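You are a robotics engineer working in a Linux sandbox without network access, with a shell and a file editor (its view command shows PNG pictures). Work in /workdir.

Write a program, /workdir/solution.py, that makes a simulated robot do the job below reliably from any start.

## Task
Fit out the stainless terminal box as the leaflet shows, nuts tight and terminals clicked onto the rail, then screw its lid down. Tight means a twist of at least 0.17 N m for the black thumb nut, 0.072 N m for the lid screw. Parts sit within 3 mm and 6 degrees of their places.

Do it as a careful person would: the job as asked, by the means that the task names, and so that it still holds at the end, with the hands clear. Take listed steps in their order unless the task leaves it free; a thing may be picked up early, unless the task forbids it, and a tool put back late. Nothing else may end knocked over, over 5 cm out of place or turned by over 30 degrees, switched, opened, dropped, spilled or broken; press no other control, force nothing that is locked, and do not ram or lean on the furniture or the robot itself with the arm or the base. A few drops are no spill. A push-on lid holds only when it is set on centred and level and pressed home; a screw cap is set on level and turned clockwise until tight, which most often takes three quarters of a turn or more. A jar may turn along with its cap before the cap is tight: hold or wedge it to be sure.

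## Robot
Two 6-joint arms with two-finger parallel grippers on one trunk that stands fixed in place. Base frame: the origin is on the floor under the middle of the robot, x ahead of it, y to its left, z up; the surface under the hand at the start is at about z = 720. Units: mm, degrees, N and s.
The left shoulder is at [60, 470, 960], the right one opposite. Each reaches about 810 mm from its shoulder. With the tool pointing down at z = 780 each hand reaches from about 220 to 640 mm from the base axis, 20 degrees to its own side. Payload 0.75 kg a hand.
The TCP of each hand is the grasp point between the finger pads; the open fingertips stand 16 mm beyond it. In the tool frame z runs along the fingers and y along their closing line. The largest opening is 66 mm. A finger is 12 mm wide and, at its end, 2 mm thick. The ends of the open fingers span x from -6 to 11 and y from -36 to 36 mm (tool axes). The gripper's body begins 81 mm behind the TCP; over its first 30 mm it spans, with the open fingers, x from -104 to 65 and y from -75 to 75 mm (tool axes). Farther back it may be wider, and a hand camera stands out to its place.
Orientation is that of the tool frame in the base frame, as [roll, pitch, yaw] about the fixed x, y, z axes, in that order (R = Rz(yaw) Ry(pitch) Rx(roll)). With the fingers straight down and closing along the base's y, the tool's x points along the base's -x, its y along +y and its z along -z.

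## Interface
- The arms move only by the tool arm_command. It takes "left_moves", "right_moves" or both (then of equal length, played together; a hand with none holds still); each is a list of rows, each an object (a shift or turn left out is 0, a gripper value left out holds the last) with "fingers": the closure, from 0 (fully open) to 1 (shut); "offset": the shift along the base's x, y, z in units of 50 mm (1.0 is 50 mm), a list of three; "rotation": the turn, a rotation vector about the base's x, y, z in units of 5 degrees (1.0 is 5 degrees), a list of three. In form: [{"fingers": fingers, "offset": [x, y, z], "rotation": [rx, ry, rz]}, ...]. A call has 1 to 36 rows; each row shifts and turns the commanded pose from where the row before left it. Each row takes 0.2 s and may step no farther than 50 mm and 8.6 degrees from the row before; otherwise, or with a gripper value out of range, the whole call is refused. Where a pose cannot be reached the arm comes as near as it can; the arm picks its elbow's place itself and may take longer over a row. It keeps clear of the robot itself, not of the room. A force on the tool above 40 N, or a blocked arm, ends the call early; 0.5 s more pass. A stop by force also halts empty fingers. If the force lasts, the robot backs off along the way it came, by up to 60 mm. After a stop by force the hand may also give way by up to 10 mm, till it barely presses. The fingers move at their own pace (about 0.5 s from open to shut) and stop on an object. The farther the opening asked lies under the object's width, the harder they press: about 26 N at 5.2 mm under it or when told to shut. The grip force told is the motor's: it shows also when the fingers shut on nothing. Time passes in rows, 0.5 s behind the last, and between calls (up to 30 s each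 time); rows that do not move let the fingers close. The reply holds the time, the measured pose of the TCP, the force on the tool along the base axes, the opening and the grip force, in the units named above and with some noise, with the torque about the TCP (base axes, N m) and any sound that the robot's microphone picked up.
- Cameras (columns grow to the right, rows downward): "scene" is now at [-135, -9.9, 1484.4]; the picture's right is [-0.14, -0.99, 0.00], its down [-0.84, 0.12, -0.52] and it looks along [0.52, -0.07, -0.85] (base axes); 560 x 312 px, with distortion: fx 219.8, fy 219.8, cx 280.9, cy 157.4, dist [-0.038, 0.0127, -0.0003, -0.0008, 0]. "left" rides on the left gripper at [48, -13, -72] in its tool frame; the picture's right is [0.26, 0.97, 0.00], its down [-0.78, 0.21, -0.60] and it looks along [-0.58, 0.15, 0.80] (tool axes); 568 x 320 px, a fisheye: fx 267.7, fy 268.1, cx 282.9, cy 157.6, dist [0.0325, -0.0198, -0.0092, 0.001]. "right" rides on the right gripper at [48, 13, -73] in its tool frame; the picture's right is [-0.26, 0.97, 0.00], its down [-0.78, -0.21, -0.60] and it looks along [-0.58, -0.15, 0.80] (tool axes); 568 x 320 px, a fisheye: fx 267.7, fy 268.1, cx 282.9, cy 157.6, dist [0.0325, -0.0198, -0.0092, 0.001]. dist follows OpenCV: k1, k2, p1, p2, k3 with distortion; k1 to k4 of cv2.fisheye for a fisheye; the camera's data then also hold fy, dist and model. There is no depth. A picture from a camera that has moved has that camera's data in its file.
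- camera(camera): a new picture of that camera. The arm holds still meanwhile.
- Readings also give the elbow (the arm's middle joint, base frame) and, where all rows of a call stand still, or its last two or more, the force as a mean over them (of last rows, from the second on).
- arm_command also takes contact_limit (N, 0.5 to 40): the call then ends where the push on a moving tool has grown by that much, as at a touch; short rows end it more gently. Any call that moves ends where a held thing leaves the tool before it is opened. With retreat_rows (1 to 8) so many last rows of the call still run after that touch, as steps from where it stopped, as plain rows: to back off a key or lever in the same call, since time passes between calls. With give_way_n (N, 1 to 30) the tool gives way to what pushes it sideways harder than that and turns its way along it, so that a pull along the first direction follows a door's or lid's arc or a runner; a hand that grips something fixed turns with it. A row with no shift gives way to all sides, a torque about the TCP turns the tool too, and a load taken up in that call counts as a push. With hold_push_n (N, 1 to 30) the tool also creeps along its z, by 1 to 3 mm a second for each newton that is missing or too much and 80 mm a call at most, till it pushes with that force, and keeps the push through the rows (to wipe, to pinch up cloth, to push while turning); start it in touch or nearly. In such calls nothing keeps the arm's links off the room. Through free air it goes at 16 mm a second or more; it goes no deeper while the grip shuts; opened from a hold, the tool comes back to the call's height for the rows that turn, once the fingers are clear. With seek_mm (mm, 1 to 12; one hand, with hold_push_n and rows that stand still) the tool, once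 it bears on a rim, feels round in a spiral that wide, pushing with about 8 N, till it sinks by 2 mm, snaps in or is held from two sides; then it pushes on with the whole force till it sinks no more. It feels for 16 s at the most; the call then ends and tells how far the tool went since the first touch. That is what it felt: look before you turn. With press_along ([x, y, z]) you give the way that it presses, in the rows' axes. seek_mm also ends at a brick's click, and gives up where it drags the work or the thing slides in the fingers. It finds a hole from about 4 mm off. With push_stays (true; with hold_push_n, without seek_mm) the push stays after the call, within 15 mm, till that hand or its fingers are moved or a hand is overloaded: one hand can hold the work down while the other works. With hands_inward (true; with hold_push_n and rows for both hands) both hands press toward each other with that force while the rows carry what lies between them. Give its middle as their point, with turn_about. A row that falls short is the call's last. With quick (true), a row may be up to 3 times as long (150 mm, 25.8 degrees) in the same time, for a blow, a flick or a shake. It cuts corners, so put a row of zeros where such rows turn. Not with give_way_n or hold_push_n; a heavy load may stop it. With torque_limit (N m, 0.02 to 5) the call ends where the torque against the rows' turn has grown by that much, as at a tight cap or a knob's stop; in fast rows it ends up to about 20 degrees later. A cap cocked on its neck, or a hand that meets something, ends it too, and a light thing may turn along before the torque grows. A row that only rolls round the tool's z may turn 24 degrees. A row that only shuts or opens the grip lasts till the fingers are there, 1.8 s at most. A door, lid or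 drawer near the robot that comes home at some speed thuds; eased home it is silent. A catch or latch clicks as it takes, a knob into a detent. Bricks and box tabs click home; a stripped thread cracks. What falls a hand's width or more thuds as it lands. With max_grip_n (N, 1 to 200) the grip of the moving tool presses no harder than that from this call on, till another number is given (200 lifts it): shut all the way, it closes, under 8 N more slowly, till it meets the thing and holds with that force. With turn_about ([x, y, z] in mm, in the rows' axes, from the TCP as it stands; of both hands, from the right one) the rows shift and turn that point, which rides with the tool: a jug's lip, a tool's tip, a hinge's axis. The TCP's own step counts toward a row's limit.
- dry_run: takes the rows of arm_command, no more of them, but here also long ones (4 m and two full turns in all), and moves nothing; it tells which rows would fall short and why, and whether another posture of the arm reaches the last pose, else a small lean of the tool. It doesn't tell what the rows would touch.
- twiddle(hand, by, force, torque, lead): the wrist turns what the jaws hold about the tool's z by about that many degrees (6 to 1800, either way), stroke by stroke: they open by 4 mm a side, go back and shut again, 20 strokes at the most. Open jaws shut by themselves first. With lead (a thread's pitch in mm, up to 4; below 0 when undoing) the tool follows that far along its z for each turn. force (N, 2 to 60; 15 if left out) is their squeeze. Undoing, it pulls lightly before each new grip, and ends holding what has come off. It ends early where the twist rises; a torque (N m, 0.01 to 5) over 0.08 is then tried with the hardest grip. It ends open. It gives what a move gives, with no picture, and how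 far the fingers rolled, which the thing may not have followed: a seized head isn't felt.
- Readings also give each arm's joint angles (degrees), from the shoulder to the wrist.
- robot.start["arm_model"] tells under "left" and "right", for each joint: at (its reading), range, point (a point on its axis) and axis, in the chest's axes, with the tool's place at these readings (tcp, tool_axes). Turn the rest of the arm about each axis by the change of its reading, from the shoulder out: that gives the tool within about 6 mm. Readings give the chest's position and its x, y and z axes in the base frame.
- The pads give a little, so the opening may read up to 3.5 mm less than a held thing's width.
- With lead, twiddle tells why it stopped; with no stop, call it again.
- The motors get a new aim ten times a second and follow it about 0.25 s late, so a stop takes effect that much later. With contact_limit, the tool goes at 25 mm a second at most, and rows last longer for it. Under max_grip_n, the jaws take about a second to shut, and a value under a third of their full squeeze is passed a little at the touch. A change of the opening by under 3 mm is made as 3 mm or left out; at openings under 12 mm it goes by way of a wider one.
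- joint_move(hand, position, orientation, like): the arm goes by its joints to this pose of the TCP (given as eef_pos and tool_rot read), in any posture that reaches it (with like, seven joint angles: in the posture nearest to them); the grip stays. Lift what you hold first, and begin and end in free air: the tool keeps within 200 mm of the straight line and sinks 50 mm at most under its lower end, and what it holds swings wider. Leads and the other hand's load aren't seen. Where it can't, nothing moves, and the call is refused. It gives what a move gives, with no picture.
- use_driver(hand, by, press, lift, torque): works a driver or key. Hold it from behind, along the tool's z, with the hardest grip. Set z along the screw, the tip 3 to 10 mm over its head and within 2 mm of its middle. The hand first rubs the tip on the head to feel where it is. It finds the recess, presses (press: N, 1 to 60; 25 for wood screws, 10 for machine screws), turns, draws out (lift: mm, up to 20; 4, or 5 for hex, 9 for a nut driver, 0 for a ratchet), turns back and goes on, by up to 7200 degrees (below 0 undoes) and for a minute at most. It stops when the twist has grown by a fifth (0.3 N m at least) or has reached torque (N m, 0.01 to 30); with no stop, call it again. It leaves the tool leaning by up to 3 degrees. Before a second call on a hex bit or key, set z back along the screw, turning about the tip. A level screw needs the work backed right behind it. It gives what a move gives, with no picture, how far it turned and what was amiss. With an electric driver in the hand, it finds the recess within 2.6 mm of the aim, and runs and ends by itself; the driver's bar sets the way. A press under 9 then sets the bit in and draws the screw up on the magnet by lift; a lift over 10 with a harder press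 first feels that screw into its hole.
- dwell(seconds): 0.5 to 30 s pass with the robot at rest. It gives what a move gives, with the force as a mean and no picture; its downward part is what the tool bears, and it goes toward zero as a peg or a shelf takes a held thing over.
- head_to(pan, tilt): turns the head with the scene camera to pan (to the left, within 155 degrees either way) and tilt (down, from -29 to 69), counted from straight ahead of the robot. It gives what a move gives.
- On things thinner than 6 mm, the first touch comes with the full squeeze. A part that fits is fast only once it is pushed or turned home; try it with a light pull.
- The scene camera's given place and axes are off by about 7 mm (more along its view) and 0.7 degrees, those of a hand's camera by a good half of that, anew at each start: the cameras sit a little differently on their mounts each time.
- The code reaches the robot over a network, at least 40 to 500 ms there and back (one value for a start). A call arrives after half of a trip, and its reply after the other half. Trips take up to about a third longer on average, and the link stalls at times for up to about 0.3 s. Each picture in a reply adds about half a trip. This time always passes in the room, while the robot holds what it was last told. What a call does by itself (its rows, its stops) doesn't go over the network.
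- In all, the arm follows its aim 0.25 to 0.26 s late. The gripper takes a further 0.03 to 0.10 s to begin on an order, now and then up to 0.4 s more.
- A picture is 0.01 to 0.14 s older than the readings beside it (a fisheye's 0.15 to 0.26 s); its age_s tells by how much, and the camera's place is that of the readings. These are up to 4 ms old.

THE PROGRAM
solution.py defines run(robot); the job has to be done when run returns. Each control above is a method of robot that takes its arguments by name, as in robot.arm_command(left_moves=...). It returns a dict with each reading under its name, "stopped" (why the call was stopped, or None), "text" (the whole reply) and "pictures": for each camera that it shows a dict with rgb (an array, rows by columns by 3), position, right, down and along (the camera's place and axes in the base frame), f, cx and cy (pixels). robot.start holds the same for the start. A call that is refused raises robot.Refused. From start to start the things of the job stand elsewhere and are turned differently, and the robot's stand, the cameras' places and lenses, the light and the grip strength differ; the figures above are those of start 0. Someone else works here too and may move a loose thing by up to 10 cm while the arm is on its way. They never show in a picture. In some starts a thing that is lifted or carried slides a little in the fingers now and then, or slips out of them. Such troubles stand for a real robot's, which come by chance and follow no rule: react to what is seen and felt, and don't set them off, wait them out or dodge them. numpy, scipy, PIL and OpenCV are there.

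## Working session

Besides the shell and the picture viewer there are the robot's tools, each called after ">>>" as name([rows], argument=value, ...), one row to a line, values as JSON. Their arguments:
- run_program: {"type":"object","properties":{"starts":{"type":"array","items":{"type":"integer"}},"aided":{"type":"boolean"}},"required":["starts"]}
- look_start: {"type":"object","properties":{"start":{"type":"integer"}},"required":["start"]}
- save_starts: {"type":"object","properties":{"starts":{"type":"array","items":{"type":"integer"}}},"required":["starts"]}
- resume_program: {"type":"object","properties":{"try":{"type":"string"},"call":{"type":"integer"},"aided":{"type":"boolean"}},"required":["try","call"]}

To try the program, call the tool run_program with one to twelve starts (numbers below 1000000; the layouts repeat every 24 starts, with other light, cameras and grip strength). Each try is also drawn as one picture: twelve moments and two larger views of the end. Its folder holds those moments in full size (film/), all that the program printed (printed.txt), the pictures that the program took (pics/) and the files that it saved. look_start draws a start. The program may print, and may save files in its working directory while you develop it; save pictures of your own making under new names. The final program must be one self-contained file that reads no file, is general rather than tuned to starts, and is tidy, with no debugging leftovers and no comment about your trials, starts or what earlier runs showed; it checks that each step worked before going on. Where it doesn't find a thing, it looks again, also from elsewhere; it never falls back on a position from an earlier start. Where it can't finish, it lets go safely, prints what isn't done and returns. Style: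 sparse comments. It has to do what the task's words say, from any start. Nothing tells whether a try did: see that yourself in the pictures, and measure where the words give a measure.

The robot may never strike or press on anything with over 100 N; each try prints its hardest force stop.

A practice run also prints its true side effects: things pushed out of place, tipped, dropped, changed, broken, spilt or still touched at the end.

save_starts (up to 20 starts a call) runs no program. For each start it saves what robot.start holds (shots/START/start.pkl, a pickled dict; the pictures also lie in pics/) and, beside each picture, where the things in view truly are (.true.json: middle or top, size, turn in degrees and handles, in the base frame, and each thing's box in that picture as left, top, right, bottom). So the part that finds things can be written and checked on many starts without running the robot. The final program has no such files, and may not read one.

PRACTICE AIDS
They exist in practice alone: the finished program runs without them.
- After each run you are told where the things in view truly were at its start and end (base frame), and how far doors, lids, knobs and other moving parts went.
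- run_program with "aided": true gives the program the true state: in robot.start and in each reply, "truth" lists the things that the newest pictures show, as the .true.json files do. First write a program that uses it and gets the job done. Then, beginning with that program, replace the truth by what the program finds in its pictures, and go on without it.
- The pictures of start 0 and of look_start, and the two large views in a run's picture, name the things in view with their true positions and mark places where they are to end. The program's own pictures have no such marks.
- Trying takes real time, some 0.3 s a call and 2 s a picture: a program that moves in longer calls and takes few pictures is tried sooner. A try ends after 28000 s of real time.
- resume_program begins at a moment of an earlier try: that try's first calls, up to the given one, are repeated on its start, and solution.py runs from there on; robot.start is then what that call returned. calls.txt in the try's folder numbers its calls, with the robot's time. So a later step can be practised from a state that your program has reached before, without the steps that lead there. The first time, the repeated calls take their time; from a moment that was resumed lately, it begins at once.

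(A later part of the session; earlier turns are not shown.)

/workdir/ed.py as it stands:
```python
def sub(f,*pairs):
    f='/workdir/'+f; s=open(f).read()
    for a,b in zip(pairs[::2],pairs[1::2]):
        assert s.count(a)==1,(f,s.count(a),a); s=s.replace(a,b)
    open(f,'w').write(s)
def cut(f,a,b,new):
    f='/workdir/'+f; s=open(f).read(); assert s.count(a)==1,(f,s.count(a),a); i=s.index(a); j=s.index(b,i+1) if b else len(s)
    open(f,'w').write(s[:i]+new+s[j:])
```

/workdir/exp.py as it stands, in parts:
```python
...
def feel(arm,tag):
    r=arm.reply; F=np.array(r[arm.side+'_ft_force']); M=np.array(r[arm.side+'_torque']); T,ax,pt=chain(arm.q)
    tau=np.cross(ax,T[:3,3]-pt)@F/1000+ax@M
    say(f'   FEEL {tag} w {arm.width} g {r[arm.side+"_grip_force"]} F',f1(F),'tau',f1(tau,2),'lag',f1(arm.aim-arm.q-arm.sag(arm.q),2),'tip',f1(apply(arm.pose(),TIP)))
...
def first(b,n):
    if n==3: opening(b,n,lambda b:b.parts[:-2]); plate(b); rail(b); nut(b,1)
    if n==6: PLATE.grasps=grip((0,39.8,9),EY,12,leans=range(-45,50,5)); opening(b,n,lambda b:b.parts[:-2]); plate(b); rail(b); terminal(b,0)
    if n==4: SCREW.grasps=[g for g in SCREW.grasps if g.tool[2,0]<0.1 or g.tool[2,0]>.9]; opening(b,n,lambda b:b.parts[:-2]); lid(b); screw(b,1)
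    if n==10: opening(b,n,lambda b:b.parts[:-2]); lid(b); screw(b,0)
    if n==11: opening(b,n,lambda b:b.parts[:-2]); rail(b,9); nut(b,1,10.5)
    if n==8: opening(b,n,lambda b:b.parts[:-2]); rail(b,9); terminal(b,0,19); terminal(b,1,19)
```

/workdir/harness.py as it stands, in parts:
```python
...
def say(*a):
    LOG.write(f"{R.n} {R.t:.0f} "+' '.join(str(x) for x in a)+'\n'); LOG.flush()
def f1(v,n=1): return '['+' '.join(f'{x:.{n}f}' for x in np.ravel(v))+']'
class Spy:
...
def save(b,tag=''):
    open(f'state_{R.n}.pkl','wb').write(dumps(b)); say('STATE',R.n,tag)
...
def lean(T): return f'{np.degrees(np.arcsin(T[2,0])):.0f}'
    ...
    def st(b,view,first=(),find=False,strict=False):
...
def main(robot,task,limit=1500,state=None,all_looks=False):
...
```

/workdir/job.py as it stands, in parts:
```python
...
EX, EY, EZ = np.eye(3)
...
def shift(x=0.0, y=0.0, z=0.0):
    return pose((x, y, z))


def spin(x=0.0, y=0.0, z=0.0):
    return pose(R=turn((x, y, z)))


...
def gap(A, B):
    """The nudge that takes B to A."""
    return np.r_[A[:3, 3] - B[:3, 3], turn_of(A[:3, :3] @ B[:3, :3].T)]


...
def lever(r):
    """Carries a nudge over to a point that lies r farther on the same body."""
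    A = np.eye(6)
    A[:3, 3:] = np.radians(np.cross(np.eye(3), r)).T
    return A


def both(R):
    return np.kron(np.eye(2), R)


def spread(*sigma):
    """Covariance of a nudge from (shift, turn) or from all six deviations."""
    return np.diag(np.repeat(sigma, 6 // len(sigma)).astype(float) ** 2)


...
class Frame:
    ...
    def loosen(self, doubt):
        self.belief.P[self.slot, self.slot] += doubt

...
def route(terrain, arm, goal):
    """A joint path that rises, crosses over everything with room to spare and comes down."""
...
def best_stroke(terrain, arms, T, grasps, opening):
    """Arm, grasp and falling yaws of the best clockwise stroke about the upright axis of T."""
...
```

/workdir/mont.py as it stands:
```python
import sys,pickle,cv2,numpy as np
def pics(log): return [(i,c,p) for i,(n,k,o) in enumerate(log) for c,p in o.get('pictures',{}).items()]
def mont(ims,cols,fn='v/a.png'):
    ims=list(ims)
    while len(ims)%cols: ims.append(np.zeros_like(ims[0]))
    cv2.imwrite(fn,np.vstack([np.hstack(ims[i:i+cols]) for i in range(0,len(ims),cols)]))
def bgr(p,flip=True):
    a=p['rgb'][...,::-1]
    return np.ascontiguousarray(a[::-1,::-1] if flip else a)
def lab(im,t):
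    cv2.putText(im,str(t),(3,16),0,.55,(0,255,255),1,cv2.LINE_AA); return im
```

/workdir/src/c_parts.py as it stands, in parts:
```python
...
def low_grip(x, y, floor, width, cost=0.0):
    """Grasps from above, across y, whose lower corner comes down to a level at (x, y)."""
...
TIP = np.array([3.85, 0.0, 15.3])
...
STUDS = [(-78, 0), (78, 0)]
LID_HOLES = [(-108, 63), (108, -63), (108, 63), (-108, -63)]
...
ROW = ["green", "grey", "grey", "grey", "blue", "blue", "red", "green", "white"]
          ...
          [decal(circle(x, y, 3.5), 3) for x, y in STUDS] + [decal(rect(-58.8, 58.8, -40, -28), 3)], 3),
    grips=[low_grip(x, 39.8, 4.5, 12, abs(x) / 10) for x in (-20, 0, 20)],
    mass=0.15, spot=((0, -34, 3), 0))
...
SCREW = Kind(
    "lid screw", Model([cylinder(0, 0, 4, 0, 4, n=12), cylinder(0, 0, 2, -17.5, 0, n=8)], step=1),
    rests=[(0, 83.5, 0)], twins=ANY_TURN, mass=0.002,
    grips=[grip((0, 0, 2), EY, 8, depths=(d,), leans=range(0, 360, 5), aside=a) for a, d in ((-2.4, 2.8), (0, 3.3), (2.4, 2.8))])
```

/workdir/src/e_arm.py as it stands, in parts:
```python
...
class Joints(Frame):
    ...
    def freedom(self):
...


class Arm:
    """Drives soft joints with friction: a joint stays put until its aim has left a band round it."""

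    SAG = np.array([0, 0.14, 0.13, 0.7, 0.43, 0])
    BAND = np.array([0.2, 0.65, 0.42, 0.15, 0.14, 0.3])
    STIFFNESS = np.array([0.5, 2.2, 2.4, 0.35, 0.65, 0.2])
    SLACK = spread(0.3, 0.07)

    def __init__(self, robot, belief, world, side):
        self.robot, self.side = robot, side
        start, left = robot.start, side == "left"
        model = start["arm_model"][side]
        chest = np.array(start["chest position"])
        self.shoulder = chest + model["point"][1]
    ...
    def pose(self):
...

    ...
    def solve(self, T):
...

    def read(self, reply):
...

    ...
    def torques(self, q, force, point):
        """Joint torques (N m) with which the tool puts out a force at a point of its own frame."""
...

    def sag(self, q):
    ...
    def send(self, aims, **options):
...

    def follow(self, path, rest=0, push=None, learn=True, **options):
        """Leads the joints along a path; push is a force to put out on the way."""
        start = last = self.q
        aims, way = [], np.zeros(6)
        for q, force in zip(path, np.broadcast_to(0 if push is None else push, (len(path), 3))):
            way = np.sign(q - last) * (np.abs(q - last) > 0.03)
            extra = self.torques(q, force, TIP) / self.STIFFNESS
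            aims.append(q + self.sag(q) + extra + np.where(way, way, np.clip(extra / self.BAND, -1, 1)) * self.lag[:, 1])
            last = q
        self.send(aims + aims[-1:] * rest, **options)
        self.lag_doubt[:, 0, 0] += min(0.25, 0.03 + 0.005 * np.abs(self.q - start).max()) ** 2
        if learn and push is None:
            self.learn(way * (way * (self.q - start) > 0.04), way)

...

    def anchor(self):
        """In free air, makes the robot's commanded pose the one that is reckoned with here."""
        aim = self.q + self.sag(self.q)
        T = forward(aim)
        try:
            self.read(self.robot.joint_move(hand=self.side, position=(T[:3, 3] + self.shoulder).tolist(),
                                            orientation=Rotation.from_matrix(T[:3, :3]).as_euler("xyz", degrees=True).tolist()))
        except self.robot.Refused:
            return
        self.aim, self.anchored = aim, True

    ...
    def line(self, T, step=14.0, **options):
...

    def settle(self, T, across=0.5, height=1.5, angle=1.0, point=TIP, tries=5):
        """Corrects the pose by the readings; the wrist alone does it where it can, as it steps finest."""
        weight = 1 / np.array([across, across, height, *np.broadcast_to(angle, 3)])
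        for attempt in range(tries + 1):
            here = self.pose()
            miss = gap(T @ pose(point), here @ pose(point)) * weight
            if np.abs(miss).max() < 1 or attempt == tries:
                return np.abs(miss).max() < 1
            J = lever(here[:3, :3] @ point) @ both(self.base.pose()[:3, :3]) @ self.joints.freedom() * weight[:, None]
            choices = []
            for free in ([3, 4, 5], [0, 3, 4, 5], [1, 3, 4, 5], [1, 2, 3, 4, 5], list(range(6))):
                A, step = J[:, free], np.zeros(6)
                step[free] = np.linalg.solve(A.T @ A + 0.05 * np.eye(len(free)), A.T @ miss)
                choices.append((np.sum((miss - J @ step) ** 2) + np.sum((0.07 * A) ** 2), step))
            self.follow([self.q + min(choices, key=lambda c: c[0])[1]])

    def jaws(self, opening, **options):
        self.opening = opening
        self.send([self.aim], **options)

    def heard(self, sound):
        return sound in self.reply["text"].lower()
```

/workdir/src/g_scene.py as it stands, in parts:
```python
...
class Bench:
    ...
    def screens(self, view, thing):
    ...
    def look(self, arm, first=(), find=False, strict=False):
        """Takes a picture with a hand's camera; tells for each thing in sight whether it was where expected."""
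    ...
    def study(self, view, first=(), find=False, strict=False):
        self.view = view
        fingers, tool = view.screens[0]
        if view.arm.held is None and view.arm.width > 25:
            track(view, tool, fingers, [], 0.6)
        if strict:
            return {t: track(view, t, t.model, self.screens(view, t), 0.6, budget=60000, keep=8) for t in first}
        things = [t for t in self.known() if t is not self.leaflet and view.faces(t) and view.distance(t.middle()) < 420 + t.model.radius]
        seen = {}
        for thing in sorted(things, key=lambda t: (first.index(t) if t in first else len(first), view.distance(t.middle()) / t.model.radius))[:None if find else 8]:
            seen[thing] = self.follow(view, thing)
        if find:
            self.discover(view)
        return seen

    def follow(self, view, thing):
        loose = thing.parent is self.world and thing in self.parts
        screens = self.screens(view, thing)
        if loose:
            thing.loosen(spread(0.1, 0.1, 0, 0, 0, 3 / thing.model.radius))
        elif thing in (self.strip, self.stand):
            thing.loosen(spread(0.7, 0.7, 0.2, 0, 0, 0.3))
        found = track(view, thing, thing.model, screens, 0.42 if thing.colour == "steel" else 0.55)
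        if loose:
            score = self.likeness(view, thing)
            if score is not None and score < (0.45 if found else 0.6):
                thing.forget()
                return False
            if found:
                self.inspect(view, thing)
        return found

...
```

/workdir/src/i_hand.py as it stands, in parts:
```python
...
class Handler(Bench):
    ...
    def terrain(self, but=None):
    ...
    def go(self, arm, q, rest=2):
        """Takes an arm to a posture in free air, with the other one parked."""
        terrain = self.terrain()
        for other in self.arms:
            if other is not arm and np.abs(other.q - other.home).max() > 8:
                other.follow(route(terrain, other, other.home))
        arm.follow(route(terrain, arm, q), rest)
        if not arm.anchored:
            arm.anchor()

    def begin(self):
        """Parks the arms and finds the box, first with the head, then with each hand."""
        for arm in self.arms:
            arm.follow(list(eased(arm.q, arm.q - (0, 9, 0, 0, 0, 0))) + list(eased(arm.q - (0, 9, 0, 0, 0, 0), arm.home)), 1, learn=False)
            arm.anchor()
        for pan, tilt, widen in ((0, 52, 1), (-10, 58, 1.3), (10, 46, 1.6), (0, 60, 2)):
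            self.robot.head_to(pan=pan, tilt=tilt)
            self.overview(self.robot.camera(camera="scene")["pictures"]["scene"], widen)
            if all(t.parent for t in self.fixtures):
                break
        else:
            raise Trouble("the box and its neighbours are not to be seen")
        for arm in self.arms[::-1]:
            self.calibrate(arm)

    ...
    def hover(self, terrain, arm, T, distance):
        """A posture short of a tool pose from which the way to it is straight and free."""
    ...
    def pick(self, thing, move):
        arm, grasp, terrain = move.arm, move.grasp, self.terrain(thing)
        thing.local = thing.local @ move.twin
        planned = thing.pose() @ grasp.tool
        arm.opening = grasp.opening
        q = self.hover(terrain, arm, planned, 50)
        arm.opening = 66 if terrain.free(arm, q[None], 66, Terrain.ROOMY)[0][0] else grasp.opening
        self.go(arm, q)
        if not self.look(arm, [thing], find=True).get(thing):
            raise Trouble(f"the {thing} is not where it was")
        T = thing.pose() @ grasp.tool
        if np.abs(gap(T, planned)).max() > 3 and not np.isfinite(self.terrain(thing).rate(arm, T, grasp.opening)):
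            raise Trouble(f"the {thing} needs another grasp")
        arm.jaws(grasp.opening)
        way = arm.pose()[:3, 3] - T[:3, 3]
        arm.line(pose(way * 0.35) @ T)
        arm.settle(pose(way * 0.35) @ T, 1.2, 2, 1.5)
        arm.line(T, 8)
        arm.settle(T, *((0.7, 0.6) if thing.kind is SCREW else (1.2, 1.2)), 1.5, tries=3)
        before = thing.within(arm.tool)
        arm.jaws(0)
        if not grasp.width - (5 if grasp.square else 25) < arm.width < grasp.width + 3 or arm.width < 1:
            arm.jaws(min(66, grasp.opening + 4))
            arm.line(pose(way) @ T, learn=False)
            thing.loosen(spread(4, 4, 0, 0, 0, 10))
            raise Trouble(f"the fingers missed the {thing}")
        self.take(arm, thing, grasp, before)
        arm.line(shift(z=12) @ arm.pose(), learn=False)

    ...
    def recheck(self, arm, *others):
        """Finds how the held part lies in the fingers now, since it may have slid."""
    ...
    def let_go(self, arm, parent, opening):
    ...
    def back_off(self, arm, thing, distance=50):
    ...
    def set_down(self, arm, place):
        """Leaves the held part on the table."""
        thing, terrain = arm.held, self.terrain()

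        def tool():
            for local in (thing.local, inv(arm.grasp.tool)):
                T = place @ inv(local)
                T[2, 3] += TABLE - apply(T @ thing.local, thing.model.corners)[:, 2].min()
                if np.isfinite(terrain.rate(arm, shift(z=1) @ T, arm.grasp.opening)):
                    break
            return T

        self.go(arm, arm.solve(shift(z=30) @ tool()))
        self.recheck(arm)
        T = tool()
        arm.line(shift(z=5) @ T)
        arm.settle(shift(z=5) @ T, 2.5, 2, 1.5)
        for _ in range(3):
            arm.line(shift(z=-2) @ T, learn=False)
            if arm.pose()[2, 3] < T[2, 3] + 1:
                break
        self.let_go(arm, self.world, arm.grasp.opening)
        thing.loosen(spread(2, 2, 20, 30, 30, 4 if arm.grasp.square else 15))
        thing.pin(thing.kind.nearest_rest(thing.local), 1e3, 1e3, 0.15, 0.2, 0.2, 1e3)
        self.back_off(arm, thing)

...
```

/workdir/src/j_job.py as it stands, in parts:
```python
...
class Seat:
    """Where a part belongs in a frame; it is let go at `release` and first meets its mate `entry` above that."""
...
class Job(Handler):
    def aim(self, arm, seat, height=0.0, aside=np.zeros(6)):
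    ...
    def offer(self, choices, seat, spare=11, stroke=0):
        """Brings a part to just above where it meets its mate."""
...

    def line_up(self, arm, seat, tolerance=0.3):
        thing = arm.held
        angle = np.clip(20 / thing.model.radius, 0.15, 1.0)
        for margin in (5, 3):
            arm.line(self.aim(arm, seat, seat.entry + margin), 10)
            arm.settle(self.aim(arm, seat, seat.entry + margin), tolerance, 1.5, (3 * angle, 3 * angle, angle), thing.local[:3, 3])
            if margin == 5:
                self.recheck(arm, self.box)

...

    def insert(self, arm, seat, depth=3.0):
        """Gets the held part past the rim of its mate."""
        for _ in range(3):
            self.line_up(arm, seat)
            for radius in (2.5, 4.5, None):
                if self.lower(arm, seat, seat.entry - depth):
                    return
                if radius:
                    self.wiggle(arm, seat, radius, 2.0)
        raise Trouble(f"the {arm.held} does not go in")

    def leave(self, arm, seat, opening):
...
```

```bash
cd /workdir; cat p1.py; cat ov.py; cat ed.py
```

```text
from dev import *
import sys
BOXES={0:(465,-50),1:(465,-100),2:(415,-100),5:(515,50),8:(465,-50),9:(465,-50),13:(565,-100),15:(515,-100),23:(515,-100),16:(415,100),17:(415,0),22:(415,0),21:(515,-50)}
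BOXES.update({k:(465,50) for k in (3,4,6,7,10,12)}); BOXES.update({k:(465,0) for k in (11,14,18,19,20)})
LEAF=pickle.load(open('/workdir/leaf.pkl','rb'))
import os; BIG=os.environ.get('BIG')
def staged(s,cls=Bench):
    b=cls(Fake(s)); x,y=BOXES[s%24]; Z=spread(0,0)
    b.box.reset(b.world,shift(x,y,TABLE)@spin(z=-90),Z); b.leaflet.reset(b.world,shift(x,y,0)@LEAF.get(s%24,shift(240,0,TABLE)),Z)
    b.strip.reset(b.world,shift(x+80,y-265,TABLE)@spin(z=-90),Z); b.stand.reset(b.world,shift(x,y-385,TABLE),Z)
    for t in truth(s):
        n=NAME.get(t['name'],t['name']); c=[u for u in b.parts if str(u)==n and u.parent is None]
        if c:
            u=c[0]; rest=u.kind.rests[1 if u.kind is TERMINAL and t['tilt']<45 else 0]
            u.reset(b.world,shift(*t['centre'][:2],TABLE)@spin(z=t['yaw'])@rest,Z)
    return b
def seats(b):
    yield b.plate,shift(z=22)@spin(x=7)
    yield b.rail,shift(z=12)
    for n,(x,y) in zip(b.nuts,STUDS): yield n,shift(x,y,13.5)
    for i,t in enumerate(b.terminals): yield t,shift(-52+13*i,0,22)
    for e,x in zip(b.entries,NOTCHES): yield e,shift(x,-76.25,39.5)
    yield b.lid,shift(z=64.5)
if __name__=='__main__':
  for s in map(int,sys.argv[1:]):
    b=staged(s); t0=time.time(); out=[]
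    for th,L in seats(b):
        if th.parent is None: continue
        if BIG and th.kind.mass<.05: th.local=b.box.pose()@L; continue
        goals=[b.box.pose()@L@w for w in th.kind.twins]; txt=''
        for n in range(4):
            ter=Terrain([t for t in b.known() if t is not th],b.box)
            m=plan(ter,b.arms,th,goals,5)
            if not np.isfinite(m.cost): txt+='FAIL'+str(th.middle()[:2].round()); break
            A=th.pose()@m.twin@m.grasp.tool; P=goals[m.place] if m.final else m.place; B=P@m.grasp.tool
            txt+=(f'[{m.cost:.0f}]' if n==0 else '')+f"{m.arm.side[0].upper()}{'' if m.grasp.square else '*'}{np.degrees(np.arcsin(A[2,0])):.0f}>{np.degrees(np.arcsin(B[2,0])):.0f} "
            th.local=P
            if m.final: break
        th.local=goals[0] if th is not b.plate else b.box.pose()@shift(z=9)
        if "FAIL" in txt or "*" in txt or th.kind.mass>.05: out.append(str(th)[:3]+txt.strip())
    print(s,round(time.time()-t0),' | '.join(out),flush=True)
import sys,cv2,glob
from mont import *
run=sys.argv[1]; z=float(sys.argv[2]); ims=[]
for n in sys.argv[3:]:
    r,n=(n.split(':') if ':' in n else (run,n))
    im=cv2.imread(f'runs/{r}/ov/{int(n):04d}.jpg'); ims.append(lab(cv2.resize(im,None,fx=z,fy=z,interpolation=cv2.INTER_AREA),n))
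mont(ims,min(len(ims),int(1750/(1136*z))))
def sub(f,*pairs):
    f='/workdir/'+f; s=open(f).read()
    for a,b in zip(pairs[::2],pairs[1::2]):
        assert s.count(a)==1,(f,s.count(a),a); s=s.replace(a,b)
    open(f,'w').write(s)
def cut(f,a,b,new):
    f='/workdir/'+f; s=open(f).read(); assert s.count(a)==1,(f,s.count(a),a); i=s.index(a); j=s.index(b,i+1) if b else len(s)
    open(f,'w').write(s[:i]+new+s[j:])
```

```bash
cd /workdir && python - <<'E'
from ed import *
sub('src/c_parts.py','grips=[low_grip(x, 39.8, 4.5, 12, abs(x) / 10) for x in (-20, 0, 20)],','grips=[grip((x, 39.8, 9), EY, 12, abs(x) / 10, leans=range(-45, 50, 5)) for x in (-20, 0, 20)],')
sub('src/e_arm.py','SAG = np.array([0, 0.14, 0.13, 0.7, 0.43, 0])','SAG = np.array([0, 0.135, 0.14, 0.7, 0.42, 0])',
'STIFFNESS = np.array([0.5, 2.2, 2.4, 0.35, 0.65, 0.2])','STIFFNESS = np.array([1.3, 3.6, 3.8, 1.0, 1.75, 0.18])\n    JITTER = np.array([0.08, 0.2, 0.3, 0.12, 0.12, 0.2])')
cut('src/e_arm.py','    def follow(self','    def anchor(self','''    def follow(self, path, rest=0, push=None, learn=False, wait=0, **options):
        """Leads the joints along a path; push is a force to put out on the way, wait lets the fingers go first."""
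        start = at = self.q
        aims, way = [self.aim] * wait, np.zeros(6)
        for q, force in zip(path, np.broadcast_to(0 if push is None else push, (len(path), 3))):
            way = np.sign(q - at) * ((np.abs(q - at) > 0.06) | (way * (q - at) > 0))
            at = np.where(way, q, at)
            extra = self.torques(at, force, TIP) / self.STIFFNESS
            aims.append(at + self.sag(at) + extra + np.where(way, way, np.clip(extra / self.BAND, -1, 1)) * self.lag[:, 1])
        self.send(aims + aims[-1:] * rest, **options)
        self.lag_doubt[:, 0, 0] += min(0.14, 0.015 + 0.003 * np.abs(self.q - start).max()) ** 2
        if learn:
            self.learn(way * (way * (self.q - start) > 0.04), way)

    def learn(self, went, way):
        """Sag and friction of each joint, from how far it came to rest behind its aim in free air."""
        behind = self.aim - self.q - self.sag(self.q)
        for j in range(6):
            h = np.array([1.0, way[j] or np.sign(behind[j])])
            miss = behind[j] - h[1] * self.lag[j, 1]
            if went[j] or miss * h[1] > 0:
                P = self.lag_doubt[j]
                gain = P @ h / (h @ P @ h + self.JITTER[j] ** 2)
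                self.lag[j] += gain * np.clip(miss, -0.8, 0.8)
                self.lag_doubt[j] = P - np.outer(gain, h @ P) + np.diag([0, 0.01 ** 2])
        self.lag[:, 1] = np.clip(self.lag[:, 1], 0.5 * self.BAND, 1.7 * self.BAND)

''')
cut('src/e_arm.py','    def settle(self','    def jaws(self','''    def miss(self, T, point, tolerance):
        return gap(T @ pose(point), self.pose() @ pose(point)) / tolerance

    def toward(self, T, point, tolerance):
        """A posture at about T that leaves the coarser joints alone where it can."""
        miss, choices = self.miss(T, point, tolerance), []
        J = lever(self.pose()[:3, :3] @ point) @ both(self.base.pose()[:3, :3]) @ self.joints.freedom() / tolerance[:, None]
        for free in ([3, 4, 5], [0, 3, 4, 5], [1, 3, 4, 5], [0, 1, 3, 4, 5], [0, 2, 3, 4, 5], list(range(6))):
            A, step = J[:, free], np.zeros(6)
            step[free] = np.linalg.solve(A.T @ A + 0.05 * np.eye(len(free)), A.T @ miss)
            choices.append((np.sum((miss - J @ step) ** 2) + np.sum((0.6 * A * self.JITTER[free]) ** 2), step))
        return self.q + min(choices, key=lambda c: c[0])[1]

    def settle(self, T, across=0.8, height=1.5, angle=1.5, point=TIP, tries=4, learn=True, push=None):
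        """Corrects the pose by the readings, and tells whether it is within the tolerances."""
        tolerance = np.array([across, across, height, *np.broadcast_to(angle, 3)])
        for _ in range(tries):
            if np.abs(self.miss(T, point, tolerance)).max() < 1:
                return True
            self.follow([self.toward(T, point, tolerance)], learn=learn, push=push)
        return np.abs(self.miss(T, point, tolerance)).max() < 1

''')
sub('src/e_arm.py','''    def heard(self''','''    def twist(self):
        """The torque on the last joint, friction included."""
        return abs(np.dot(self.reply[self.side + "_torque"], self.pose()[:3, 2]))

    def heard(self''')
s=open('src/i_hand.py').read()
s=s.replace(', learn=False','').replace('other.follow(route(terrain, other, other.home))','other.follow(route(terrain, other, other.home), learn=True)').replace('arm.follow(route(terrain, arm, q), rest)','arm.follow(route(terrain, arm, q), rest, learn=True)')
s=s.replace('arm.line(pose(way * 0.35) @ T)','arm.line(pose(way * 0.35) @ T, learn=True)').replace('arm.settle(pose(way * 0.35) @ T, 1.2, 2, 1.5)','arm.settle(pose(way * 0.35) @ T, 1.5, 2.5, 2, tries=3)')
s=s.replace('arm.settle(T, *((0.7, 0.6) if thing.kind is SCREW else (1.2, 1.2)), 1.5, tries=3)','arm.settle(T, *((0.9, 0.8) if thing.kind is SCREW else (1.3, 1.3)), 2, learn=False)')
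s=s.replace('arm.settle(shift(z=5) @ T, 2.5, 2, 1.5)','arm.settle(shift(z=5) @ T, 3, 3, 2, tries=2, learn=False)')
open('src/i_hand.py','w').write(s)
sub('src/g_scene.py','self.screens(view, t), 0.6, budget=60000','self.screens(view, t), 0.47, budget=60000','0.42 if thing.colour == "steel" else 0.55)','0.36 if thing.colour == "steel" or thing.colour == "black" and not loose else 0.55)')
cut('src/j_job.py','    def line_up(self','    def insert(self','''    def steer(self, arm, seat, height, aside=np.zeros(6), across=0.7, **options):
        thing = arm.held
        angle = np.clip(40 / thing.model.radius, 0.35, 2.0)
        return arm.settle(self.aim(arm, seat, height, aside), across, 2.0, (max(angle, 1), max(angle, 1), angle), thing.local[:3, 3], **options)

    def line_up(self, arm, seat, aside=np.zeros(6)):
        arm.line(self.aim(arm, seat, seat.entry + 6, aside), 10, learn=True)
        self.steer(arm, seat, seat.entry + 5, aside, 1.5, tries=2)
        self.recheck(arm, self.box)
        self.steer(arm, seat, seat.entry + 4, aside, learn=False)

    def wiggle(self, arm, seat, radius, press, turns=3, aside=np.zeros(6)):
        """Presses lightly and circles, so that a part on the rim of its hole drops in."""
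        thing = arm.held
        height, f = self.height(thing, seat), np.linspace(0, 1, 8 * turns + 1)[1:]
        r, a = radius * np.minimum(1.2 * f, 9 - 9 * f), 2 * np.pi * turns * f
        yaw = np.degrees(r / thing.model.radius) * np.sin(1.6 * a) * (thing.model.radius > 40)
        path = [self.aim(arm, seat, height, d + aside) for d in np.c_[r * np.cos(a), r * np.sin(a), np.zeros((len(f), 3)), yaw]]
        arm.follow(arm.solve(np.array(path)), push=-press * EZ)

    def lower(self, arm, seat, to, step=6, aside=np.zeros(6), pushes=(0, 1.2, 2.5)):
        """Goes down by steps, pushing a little where it sticks, and tells whether the part got so far."""
        thing, stuck = arm.held, 0
        for _ in range(20):
            before = self.height(thing, seat)
            if before < to + 0.7 or stuck == len(pushes):
                break
            goal = max(to - 1.5, before - step)
            q = arm.toward(self.aim(arm, seat, goal, aside), thing.local[:3, 3], np.array([0.7, 0.7, 1, 1, 1, 0.5]))
            arm.follow(np.linspace(arm.q, q, 3)[1:], push=np.outer((0.5, 1), -pushes[stuck] * EZ))
            stuck = stuck + 1 if before - self.height(thing, seat) < 0.25 * (before - goal) else 0
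        return self.height(thing, seat) < to + 0.7

''')
E
sh build.sh; cat > exp3.py <<'E'
from exp import *
def around(arm,axis,degrees,step=8):
    T=arm.pose(); n=max(1,int(round(abs(degrees)/step)))
    return arm.solve(np.array([shift(*axis)@spin(z=a)@shift(*-axis)@T for a in np.linspace(0,degrees,n+1)[1:]]))
def turning(b,t,s,grasps,follow,strokes,limit,grip,z0=0,pitch=0):
    ter=b.terrain(t); opening=grasps[0].width+8; st={'z':z0}
    def centre(): return shift(*s.pose()[:2,3],t.pose()[2,3] if follow else s.pose()[2,3]+st['z'])
    cost,arm,g,yaws=best_stroke(ter,b.arms,s.pose()@shift(z=0),grasps,opening); R0=pose(R=s.pose()[:3,:3])
    say('STROKE',arm.side,f'{cost:.1f}',yaws[0],yaws[-1],'lean',lean(g.tool))
    tools=lambda:np.array([centre()@R0@spin(z=a)@g.tool for a in yaws])
    arm.opening=opening; b.go(arm,b.hover(ter,arm,tools()[0],30)); b.look(arm,[b.box,t]); arm.line(tools()[0]); hard=0; total=0
    for k in range(strokes):
        arm.settle(tools()[0],1.2,1.0,2,tries=2,learn=False); path=arm.solve(tools())
        arm.jaws(0,max_grip_n=grip); feel(arm,f'shut {k}'); lag=0
        step=10 if k>1 else 4
        for i in range(1,len(path),step):
            arm.follow(path[i:i+step],push=-1.0*EZ); total+=6*len(path[i:i+step]); feel(arm,f'turn {total} tw {arm.twist():.3f}')
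            if arm.twist()>limit or arm.heard('crack'): hard+=1; break
        arm.follow([arm.q]); arm.opening=opening
        back=arm.solve(tools())[:min(i+step,len(path))][::-1]
        arm.follow(np.r_[back[1::4],back[-1:]],1,wait=1)
        if k%2==0 or hard: t.loosen(spread(.1,.1,1,.1,.1,.1)); b.look(arm,[b.box,t]); say('  HEIGHT',f1(gap(t.pose(),s.pose())[:3]))
        if hard: save(b,'hard'); return arm,tools,g
    save(b,'turned'); return arm,tools,g
def clutch(b,t,arm,tools,opening,grips):
    for grip in grips:
        arm.settle(tools()[0],1.2,0.8,2,tries=2,learn=False); path=arm.solve(tools()); arm.jaws(0,max_grip_n=grip); feel(arm,f'shut at {grip}')
        for i in range(1,min(9,len(path)-1),2):
            arm.follow(path[i:i+2]); feel(arm,f'clutch {i*6+6} tw {arm.twist():.3f}')
        arm.follow([arm.q]); arm.jaws(opening); arm.follow(path[:i+1][::-1],1); b.look(arm,[b.box,t])
    arm.jaws(opening,max_grip_n=200); b.back_off(arm,t); save(b,'clutched')
def nut_turn(b,n):
    t=[t for t in b.nuts if t.fitted][0]; s=Seat(b.box,shift(*STUDS[1],10.5),0,0)
    arm,tools,g=turning(b,t,s,low_grip(0,0,18,24),True,20,0.17,12); clutch(b,t,arm,tools,32,(6,12,200,200))
def screw(b,i):
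    s=Seat(b.box,shift(*LID_HOLES[i],76.5),10.5,28,shift(z=7))
    arm=b.offer([t for t in b.screws if not t.fitted],s,11,4); save(b,'screw offered'); screw_in(b,i)
def screw_in(b,i):
    s=Seat(b.box,shift(*LID_HOLES[i],76.5),10.5,28,shift(z=7)); arm=[a for a in b.arms if a.held][0]; t=arm.held
    b.insert(arm,s,3); b.lower(arm,s,-1,4); feel(arm,'lowered'); b.look(arm,[b.box,t])
    b.let_go(arm,s.frame,16); t.fitted=True; t.loosen(spread(1,1,3,3,3,1)); b.back_off(arm,t,30); b.look(arm,[b.box,t]); say('  HEIGHT',f1(gap(t.pose(),s.pose())[:3])); save(b,'standing')
    s=Seat(b.box,s.local,0,0)
    arm,tools,g=turning(b,t,s,low_grip(0,0,.8,8),True,14,0.13,200); clutch(b,t,arm,tools,16,(200,200))
def terminal_in(b,i,z=22):
    s=Seat(b.box,shift(-52+13*i,0,z),5,40); arm=[a for a in b.arms if a.held][0]; t=arm.held
    side=np.r_[b.box.pose()[:3,0]*5,0,0,0]
    b.steer(arm,s,40,side,1.5); b.line_up(arm,s,side); b.lower(arm,s,0,aside=side); feel(arm,'on rail'); b.wiggle(arm,s,2.5,1.5,aside=side); feel(arm,'wiggled'); b.recheck(arm,b.box)
    for k in range(4):
        ok=b.steer(arm,s,b.height(t,s),learn=False,tries=1,push=-1*EZ); feel(arm,'slid')
        if ok: break
    b.recheck(arm,b.box); say('AT',f1(gap(t.pose(),s.pose()@arm.twin))); q=arm.q; save(b,'before press')
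    for f in (3,6,9,12,15,18,22,26):
        arm.follow([q]*2,1,push=np.outer((f-1.5,f),-EZ)); feel(arm,f'press {f}')
        if arm.heard('click'): break
    b.recheck(arm,b.box); say('AT',f1(gap(t.pose(),s.pose()@arm.twin))); arm.follow([arm.q]*2,1,push=[-5*EZ,0*EZ]); feel(arm,'eased'); b.leave(arm,s,59); b.look(arm,[b.box]); save(b,'terminal in')
def terminal(b,i,z=22):
    s=Seat(b.box,shift(-52+13*i,0,z),5,40)
    b.offer([t for t in b.terminals if not t.fitted and t.colour==ROW[i]],s); save(b,'terminal offered'); terminal_in(b,i,z)
E
cat > solution.py <<'E'
import sys, os; sys.path.insert(0,'/workdir')
import harness, exp3
def run(robot):
    n=int(os.getcwd().split('start')[-1].split('_')[0])
    task,state={11:(exp3.nut_turn,'012_start11/state_109.pkl'),10:(lambda b,n:exp3.screw_in(b,0),'012_start10/state_80.pkl'),8:(lambda b,n:(exp3.terminal_in(b,0,19),exp3.terminal(b,1,19)),'012_start8/state_112.pkl')}[n]
    harness.main(robot,task,limit=500,state=state)
E
python -c "import exp3"; tail -3 runs/012_start11/calls.txt; sed -n 107,111p runs/012_start11/calls.txt | cut -c1-150; grep -n "^10[6-9] " runs/012_start11/log.txt | cut -c1-150
```

```text
121 276.2 s arm_command
122 277.4 s arm_command
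123 278.8 s arm_command
107 245.9 s arm_command
108 247.8 s arm_command
109 248.2 s camera
110 258.4 s arm_command
111 260.5 s arm_command
100:106 244    FEEL pressed w 22.6 g 33.3 F [5.5 5.6 9.7] tau [0.01 -6.75 -4.49 -0.18 -1.12 0.07] lag [-0.00 1.57 0.43 0.13 -0.05 0.04] tip [462.2 -81
101:107 246    jaws 32.0 -> 32.5 0.1N
102:108 248    line [-0.2 0.8 0.0 0.2 0.0 -0.2]
103:109 248   TRUE inal rail [465 0 746] y-91 t0 | thumb nut [465 -78 754] y84 t0
104:109 248   look r 0.5s fing! 0.54/2/167 box 0.87/19/195 thumb! 0.53/0/100 rail 0.96/2/89 blue  0.88/3/69 
105:109 248 STATE 109 started
106:109 248 STROKE right 2.0 -300 -420 lean 5
```

>>> resume_program(try="012_start11", call=109, aided=true)

```text
start 11: the program ran to its end; ended at 443 s after 88 calls; force stops 0; side effects: rail nut is still touched; picture: runs/014_start11/film.png
truly, at the start (base frame, mm): mounting plate middle [307.0, 349.0, 730.0], turned -107.0 degrees; terminal rail middle [276.0, 124.0, 737.0], turned -77.0 degrees; cable entry middle [480.0, -324.0, 737.0], turned -92.0 degrees; cable entry middle [334.0, -154.0, 737.0], turned -112.0 degrees; stainless lid middle [582.0, 413.0, 738.0], turned 80.0 degrees; black thumb nut middle [345.0, -431.0, 734.0], turned -57.0 degrees; black thumb nut middle [411.0, 154.0, 734.0], turned -80.0 degrees; green terminal middle [661.0, -269.0, 726.0], turned -19.0 degrees; grey terminal middle [265.0, -38.0, 726.0], turned 124.0 degrees; grey terminal middle [392.0, -167.0, 726.0], turned 44.0 degrees; grey terminal middle [293.0, -265.0, 726.0], turned -143.0 degrees; blue terminal middle [339.0, -41.0, 726.0], turned -172.0 degrees; blue terminal middle [513.0, -167.0, 726.0], turned 152.0 degrees; fuse terminal middle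 [261.0, -153.0, 726.0], turned -67.0 degrees; green terminal middle [310.0, -366.0, 726.0], turned -21.0 degrees; end stop middle [384.0, -246.0, 726.0], turned 82.0 degrees
truly, at the end (base frame, mm): mounting plate middle [307.0, 349.0, 730.0], turned -107.0 degrees; terminal rail middle [464.0, -2.0, 746.0], turned -89.0 degrees; cable entry middle [480.0, -324.0, 737.0], turned -92.0 degrees; cable entry middle [334.0, -154.0, 737.0], turned -112.0 degrees; stainless lid middle [582.0, 413.0, 738.0], turned 80.0 degrees; black thumb nut middle [464.0, -78.0, 750.0], turned -141.0 degrees; black thumb nut middle [411.0, 154.0, 734.0], turned -80.0 degrees; green terminal middle [661.0, -269.0, 726.0], turned -19.0 degrees; grey terminal middle [265.0, -38.0, 726.0], turned 124.0 degrees; grey terminal middle [392.0, -167.0, 726.0], turned 44.0 degrees; grey terminal middle [293.0, -265.0, 726.0], turned -143.0 degrees; blue terminal middle [339.0, -41.0, 726.0], turned -172.0 degrees; blue terminal middle [513.0, -167.0, 726.0], turned 152.0 degrees; fuse terminal middle [261.0, -153.0, 726.0], turned -67.0 degrees; green terminal middle [310.0, -366.0, 726.0], turned -21.0 degrees; end stop middle [384.0, -246.0, 726.0], turned 82.0 degrees
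ENDED: SystemExit('time limit')
calls 197 pics 6 robot 443s real 501s cpu 9s
```

>>> resume_program(try="012_start10", call=80, aided=true)

```text
start 10: the program ran to its end; ended at 392 s after 93 calls; force stops 0; side effects: none; picture: runs/015_start10/film.png
truly, at the start (base frame, mm): mounting plate middle [365.0, 317.0, 730.0], turned -61.0 degrees; terminal rail middle [314.0, 101.0, 737.0], turned -113.0 degrees; cable entry middle [239.0, -308.0, 737.0], turned -66.0 degrees; cable entry middle [621.0, -209.0, 737.0], turned -49.0 degrees; stainless lid middle [620.0, 422.0, 738.0], turned -163.0 degrees; black thumb nut middle [243.0, -186.0, 734.0], turned 4.0 degrees; black thumb nut middle [331.0, -33.0, 734.0], turned -80.0 degrees; green terminal middle [336.0, -401.0, 726.0], turned -119.0 degrees; grey terminal middle [456.0, -457.0, 726.0], turned 128.0 degrees; grey terminal middle [543.0, -341.0, 726.0], turned 89.0 degrees; grey terminal middle [303.0, -294.0, 726.0], turned -103.0 degrees; blue terminal middle [379.0, -263.0, 726.0], turned 112.0 degrees; blue terminal middle [365.0, -121.0, 726.0], turned 174.0 degrees; fuse terminal middle [301.0, -220.0, 726.0], turned 50.0 degrees; green terminal middle [372.0, -336.0, 726.0], turned 103.0 degrees; end stop middle [596.0, -25.0, 726.0], turned 146.0 degrees
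truly, at the end (base frame, mm): mounting plate middle [365.0, 317.0, 730.0], turned -61.0 degrees; terminal rail middle [314.0, 101.0, 737.0], turned -113.0 degrees; cable entry middle [239.0, -308.0, 737.0], turned -66.0 degrees; cable entry middle [621.0, -209.0, 737.0], turned -49.0 degrees; stainless lid middle [466.0, 49.0, 804.0], turned -90.0 degrees; black thumb nut middle [243.0, -186.0, 734.0], turned 4.0 degrees; black thumb nut middle [331.0, -33.0, 734.0], turned -80.0 degrees; green terminal middle [336.0, -401.0, 726.0], turned -119.0 degrees; grey terminal middle [456.0, -457.0, 726.0], turned 128.0 degrees; grey terminal middle [543.0, -341.0, 726.0], turned 89.0 degrees; grey terminal middle [303.0, -294.0, 726.0], turned -103.0 degrees; blue terminal middle [379.0, -263.0, 726.0], turned 112.0 degrees; blue terminal middle [365.0, -121.0, 726.0], turned 174.0 degrees; fuse terminal middle [301.0, -220.0, 726.0], turned 50.0 degrees; green terminal middle [372.0, -336.0, 726.0], turned 103.0 degrees; lid screw middle [529.0, 158.0, 791.0], turned 56.0 degrees
ENDED: SystemExit('time limit')
calls 173 pics 7 robot 392s real 506s cpu 8s
```

>>> resume_program(try="012_start8", call=112, aided=true)

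```text
start 8: the program ran to its end; ended at 401 s after 84 calls; force stops 0; side effects: none; picture: runs/016_start8/film.png
truly, at the start (base frame, mm): mounting plate middle [321.0, 251.0, 730.0], turned 117.0 degrees; terminal rail middle [293.0, 32.0, 737.0], turned 52.0 degrees; cable entry middle [253.0, -437.0, 737.0], turned -98.0 degrees; stainless lid middle [532.0, 227.0, 738.0], turned -103.0 degrees; black thumb nut middle [291.0, -135.0, 734.0], turned -82.0 degrees; black thumb nut middle [282.0, -198.0, 734.0], turned -88.0 degrees; green terminal middle [371.0, -353.0, 726.0], turned 152.0 degrees; grey terminal middle [336.0, -573.0, 726.0], turned 148.0 degrees; grey terminal middle [473.0, -332.0, 726.0], turned -25.0 degrees; grey terminal middle [321.0, -459.0, 726.0], turned -50.0 degrees; blue terminal middle [479.0, -243.0, 726.0], turned -17.0 degrees; blue terminal middle [255.0, -549.0, 726.0], turned 132.0 degrees; fuse terminal middle [275.0, -306.0, 726.0], turned 51.0 degrees; green terminal middle [475.0, -507.0, 726.0], turned 149.0 degrees; end stop middle [362.0, -208.0, 726.0], turned -102.0 degrees; lid screw middle [284.0, -379.0, 723.0], turned -165.0 degrees
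truly, at the end (base frame, mm): mounting plate middle [321.0, 251.0, 730.0], turned 117.0 degrees; terminal rail middle [464.0, -50.0, 746.0], turned -90.0 degrees; cable entry middle [253.0, -437.0, 737.0], turned -98.0 degrees; stainless lid middle [532.0, 227.0, 738.0], turned -103.0 degrees; black thumb nut middle [291.0, -135.0, 734.0], turned -82.0 degrees; black thumb nut middle [282.0, -198.0, 734.0], turned -88.0 degrees; green terminal middle [464.0, 2.0, 756.0], turned -90.0 degrees; grey terminal middle [336.0, -573.0, 726.0], turned 148.0 degrees; grey terminal middle [473.0, -332.0, 726.0], turned -25.0 degrees; grey terminal middle [464.0, -11.0, 756.0], turned -90.0 degrees; blue terminal middle [479.0, -243.0, 726.0], turned -17.0 degrees; blue terminal middle [255.0, -549.0, 726.0], turned 132.0 degrees; fuse terminal middle [275.0, -306.0, 726.0], turned 51.0 degrees; green terminal middle [475.0, -507.0, 726.0], turned 149.0 degrees; end stop middle [362.0, -208.0, 726.0], turned -102.0 degrees; lid screw middle [284.0, -379.0, 723.0], turned -165.0 degrees
calls 196 pics 14 robot 401s real 408s cpu 18s
```

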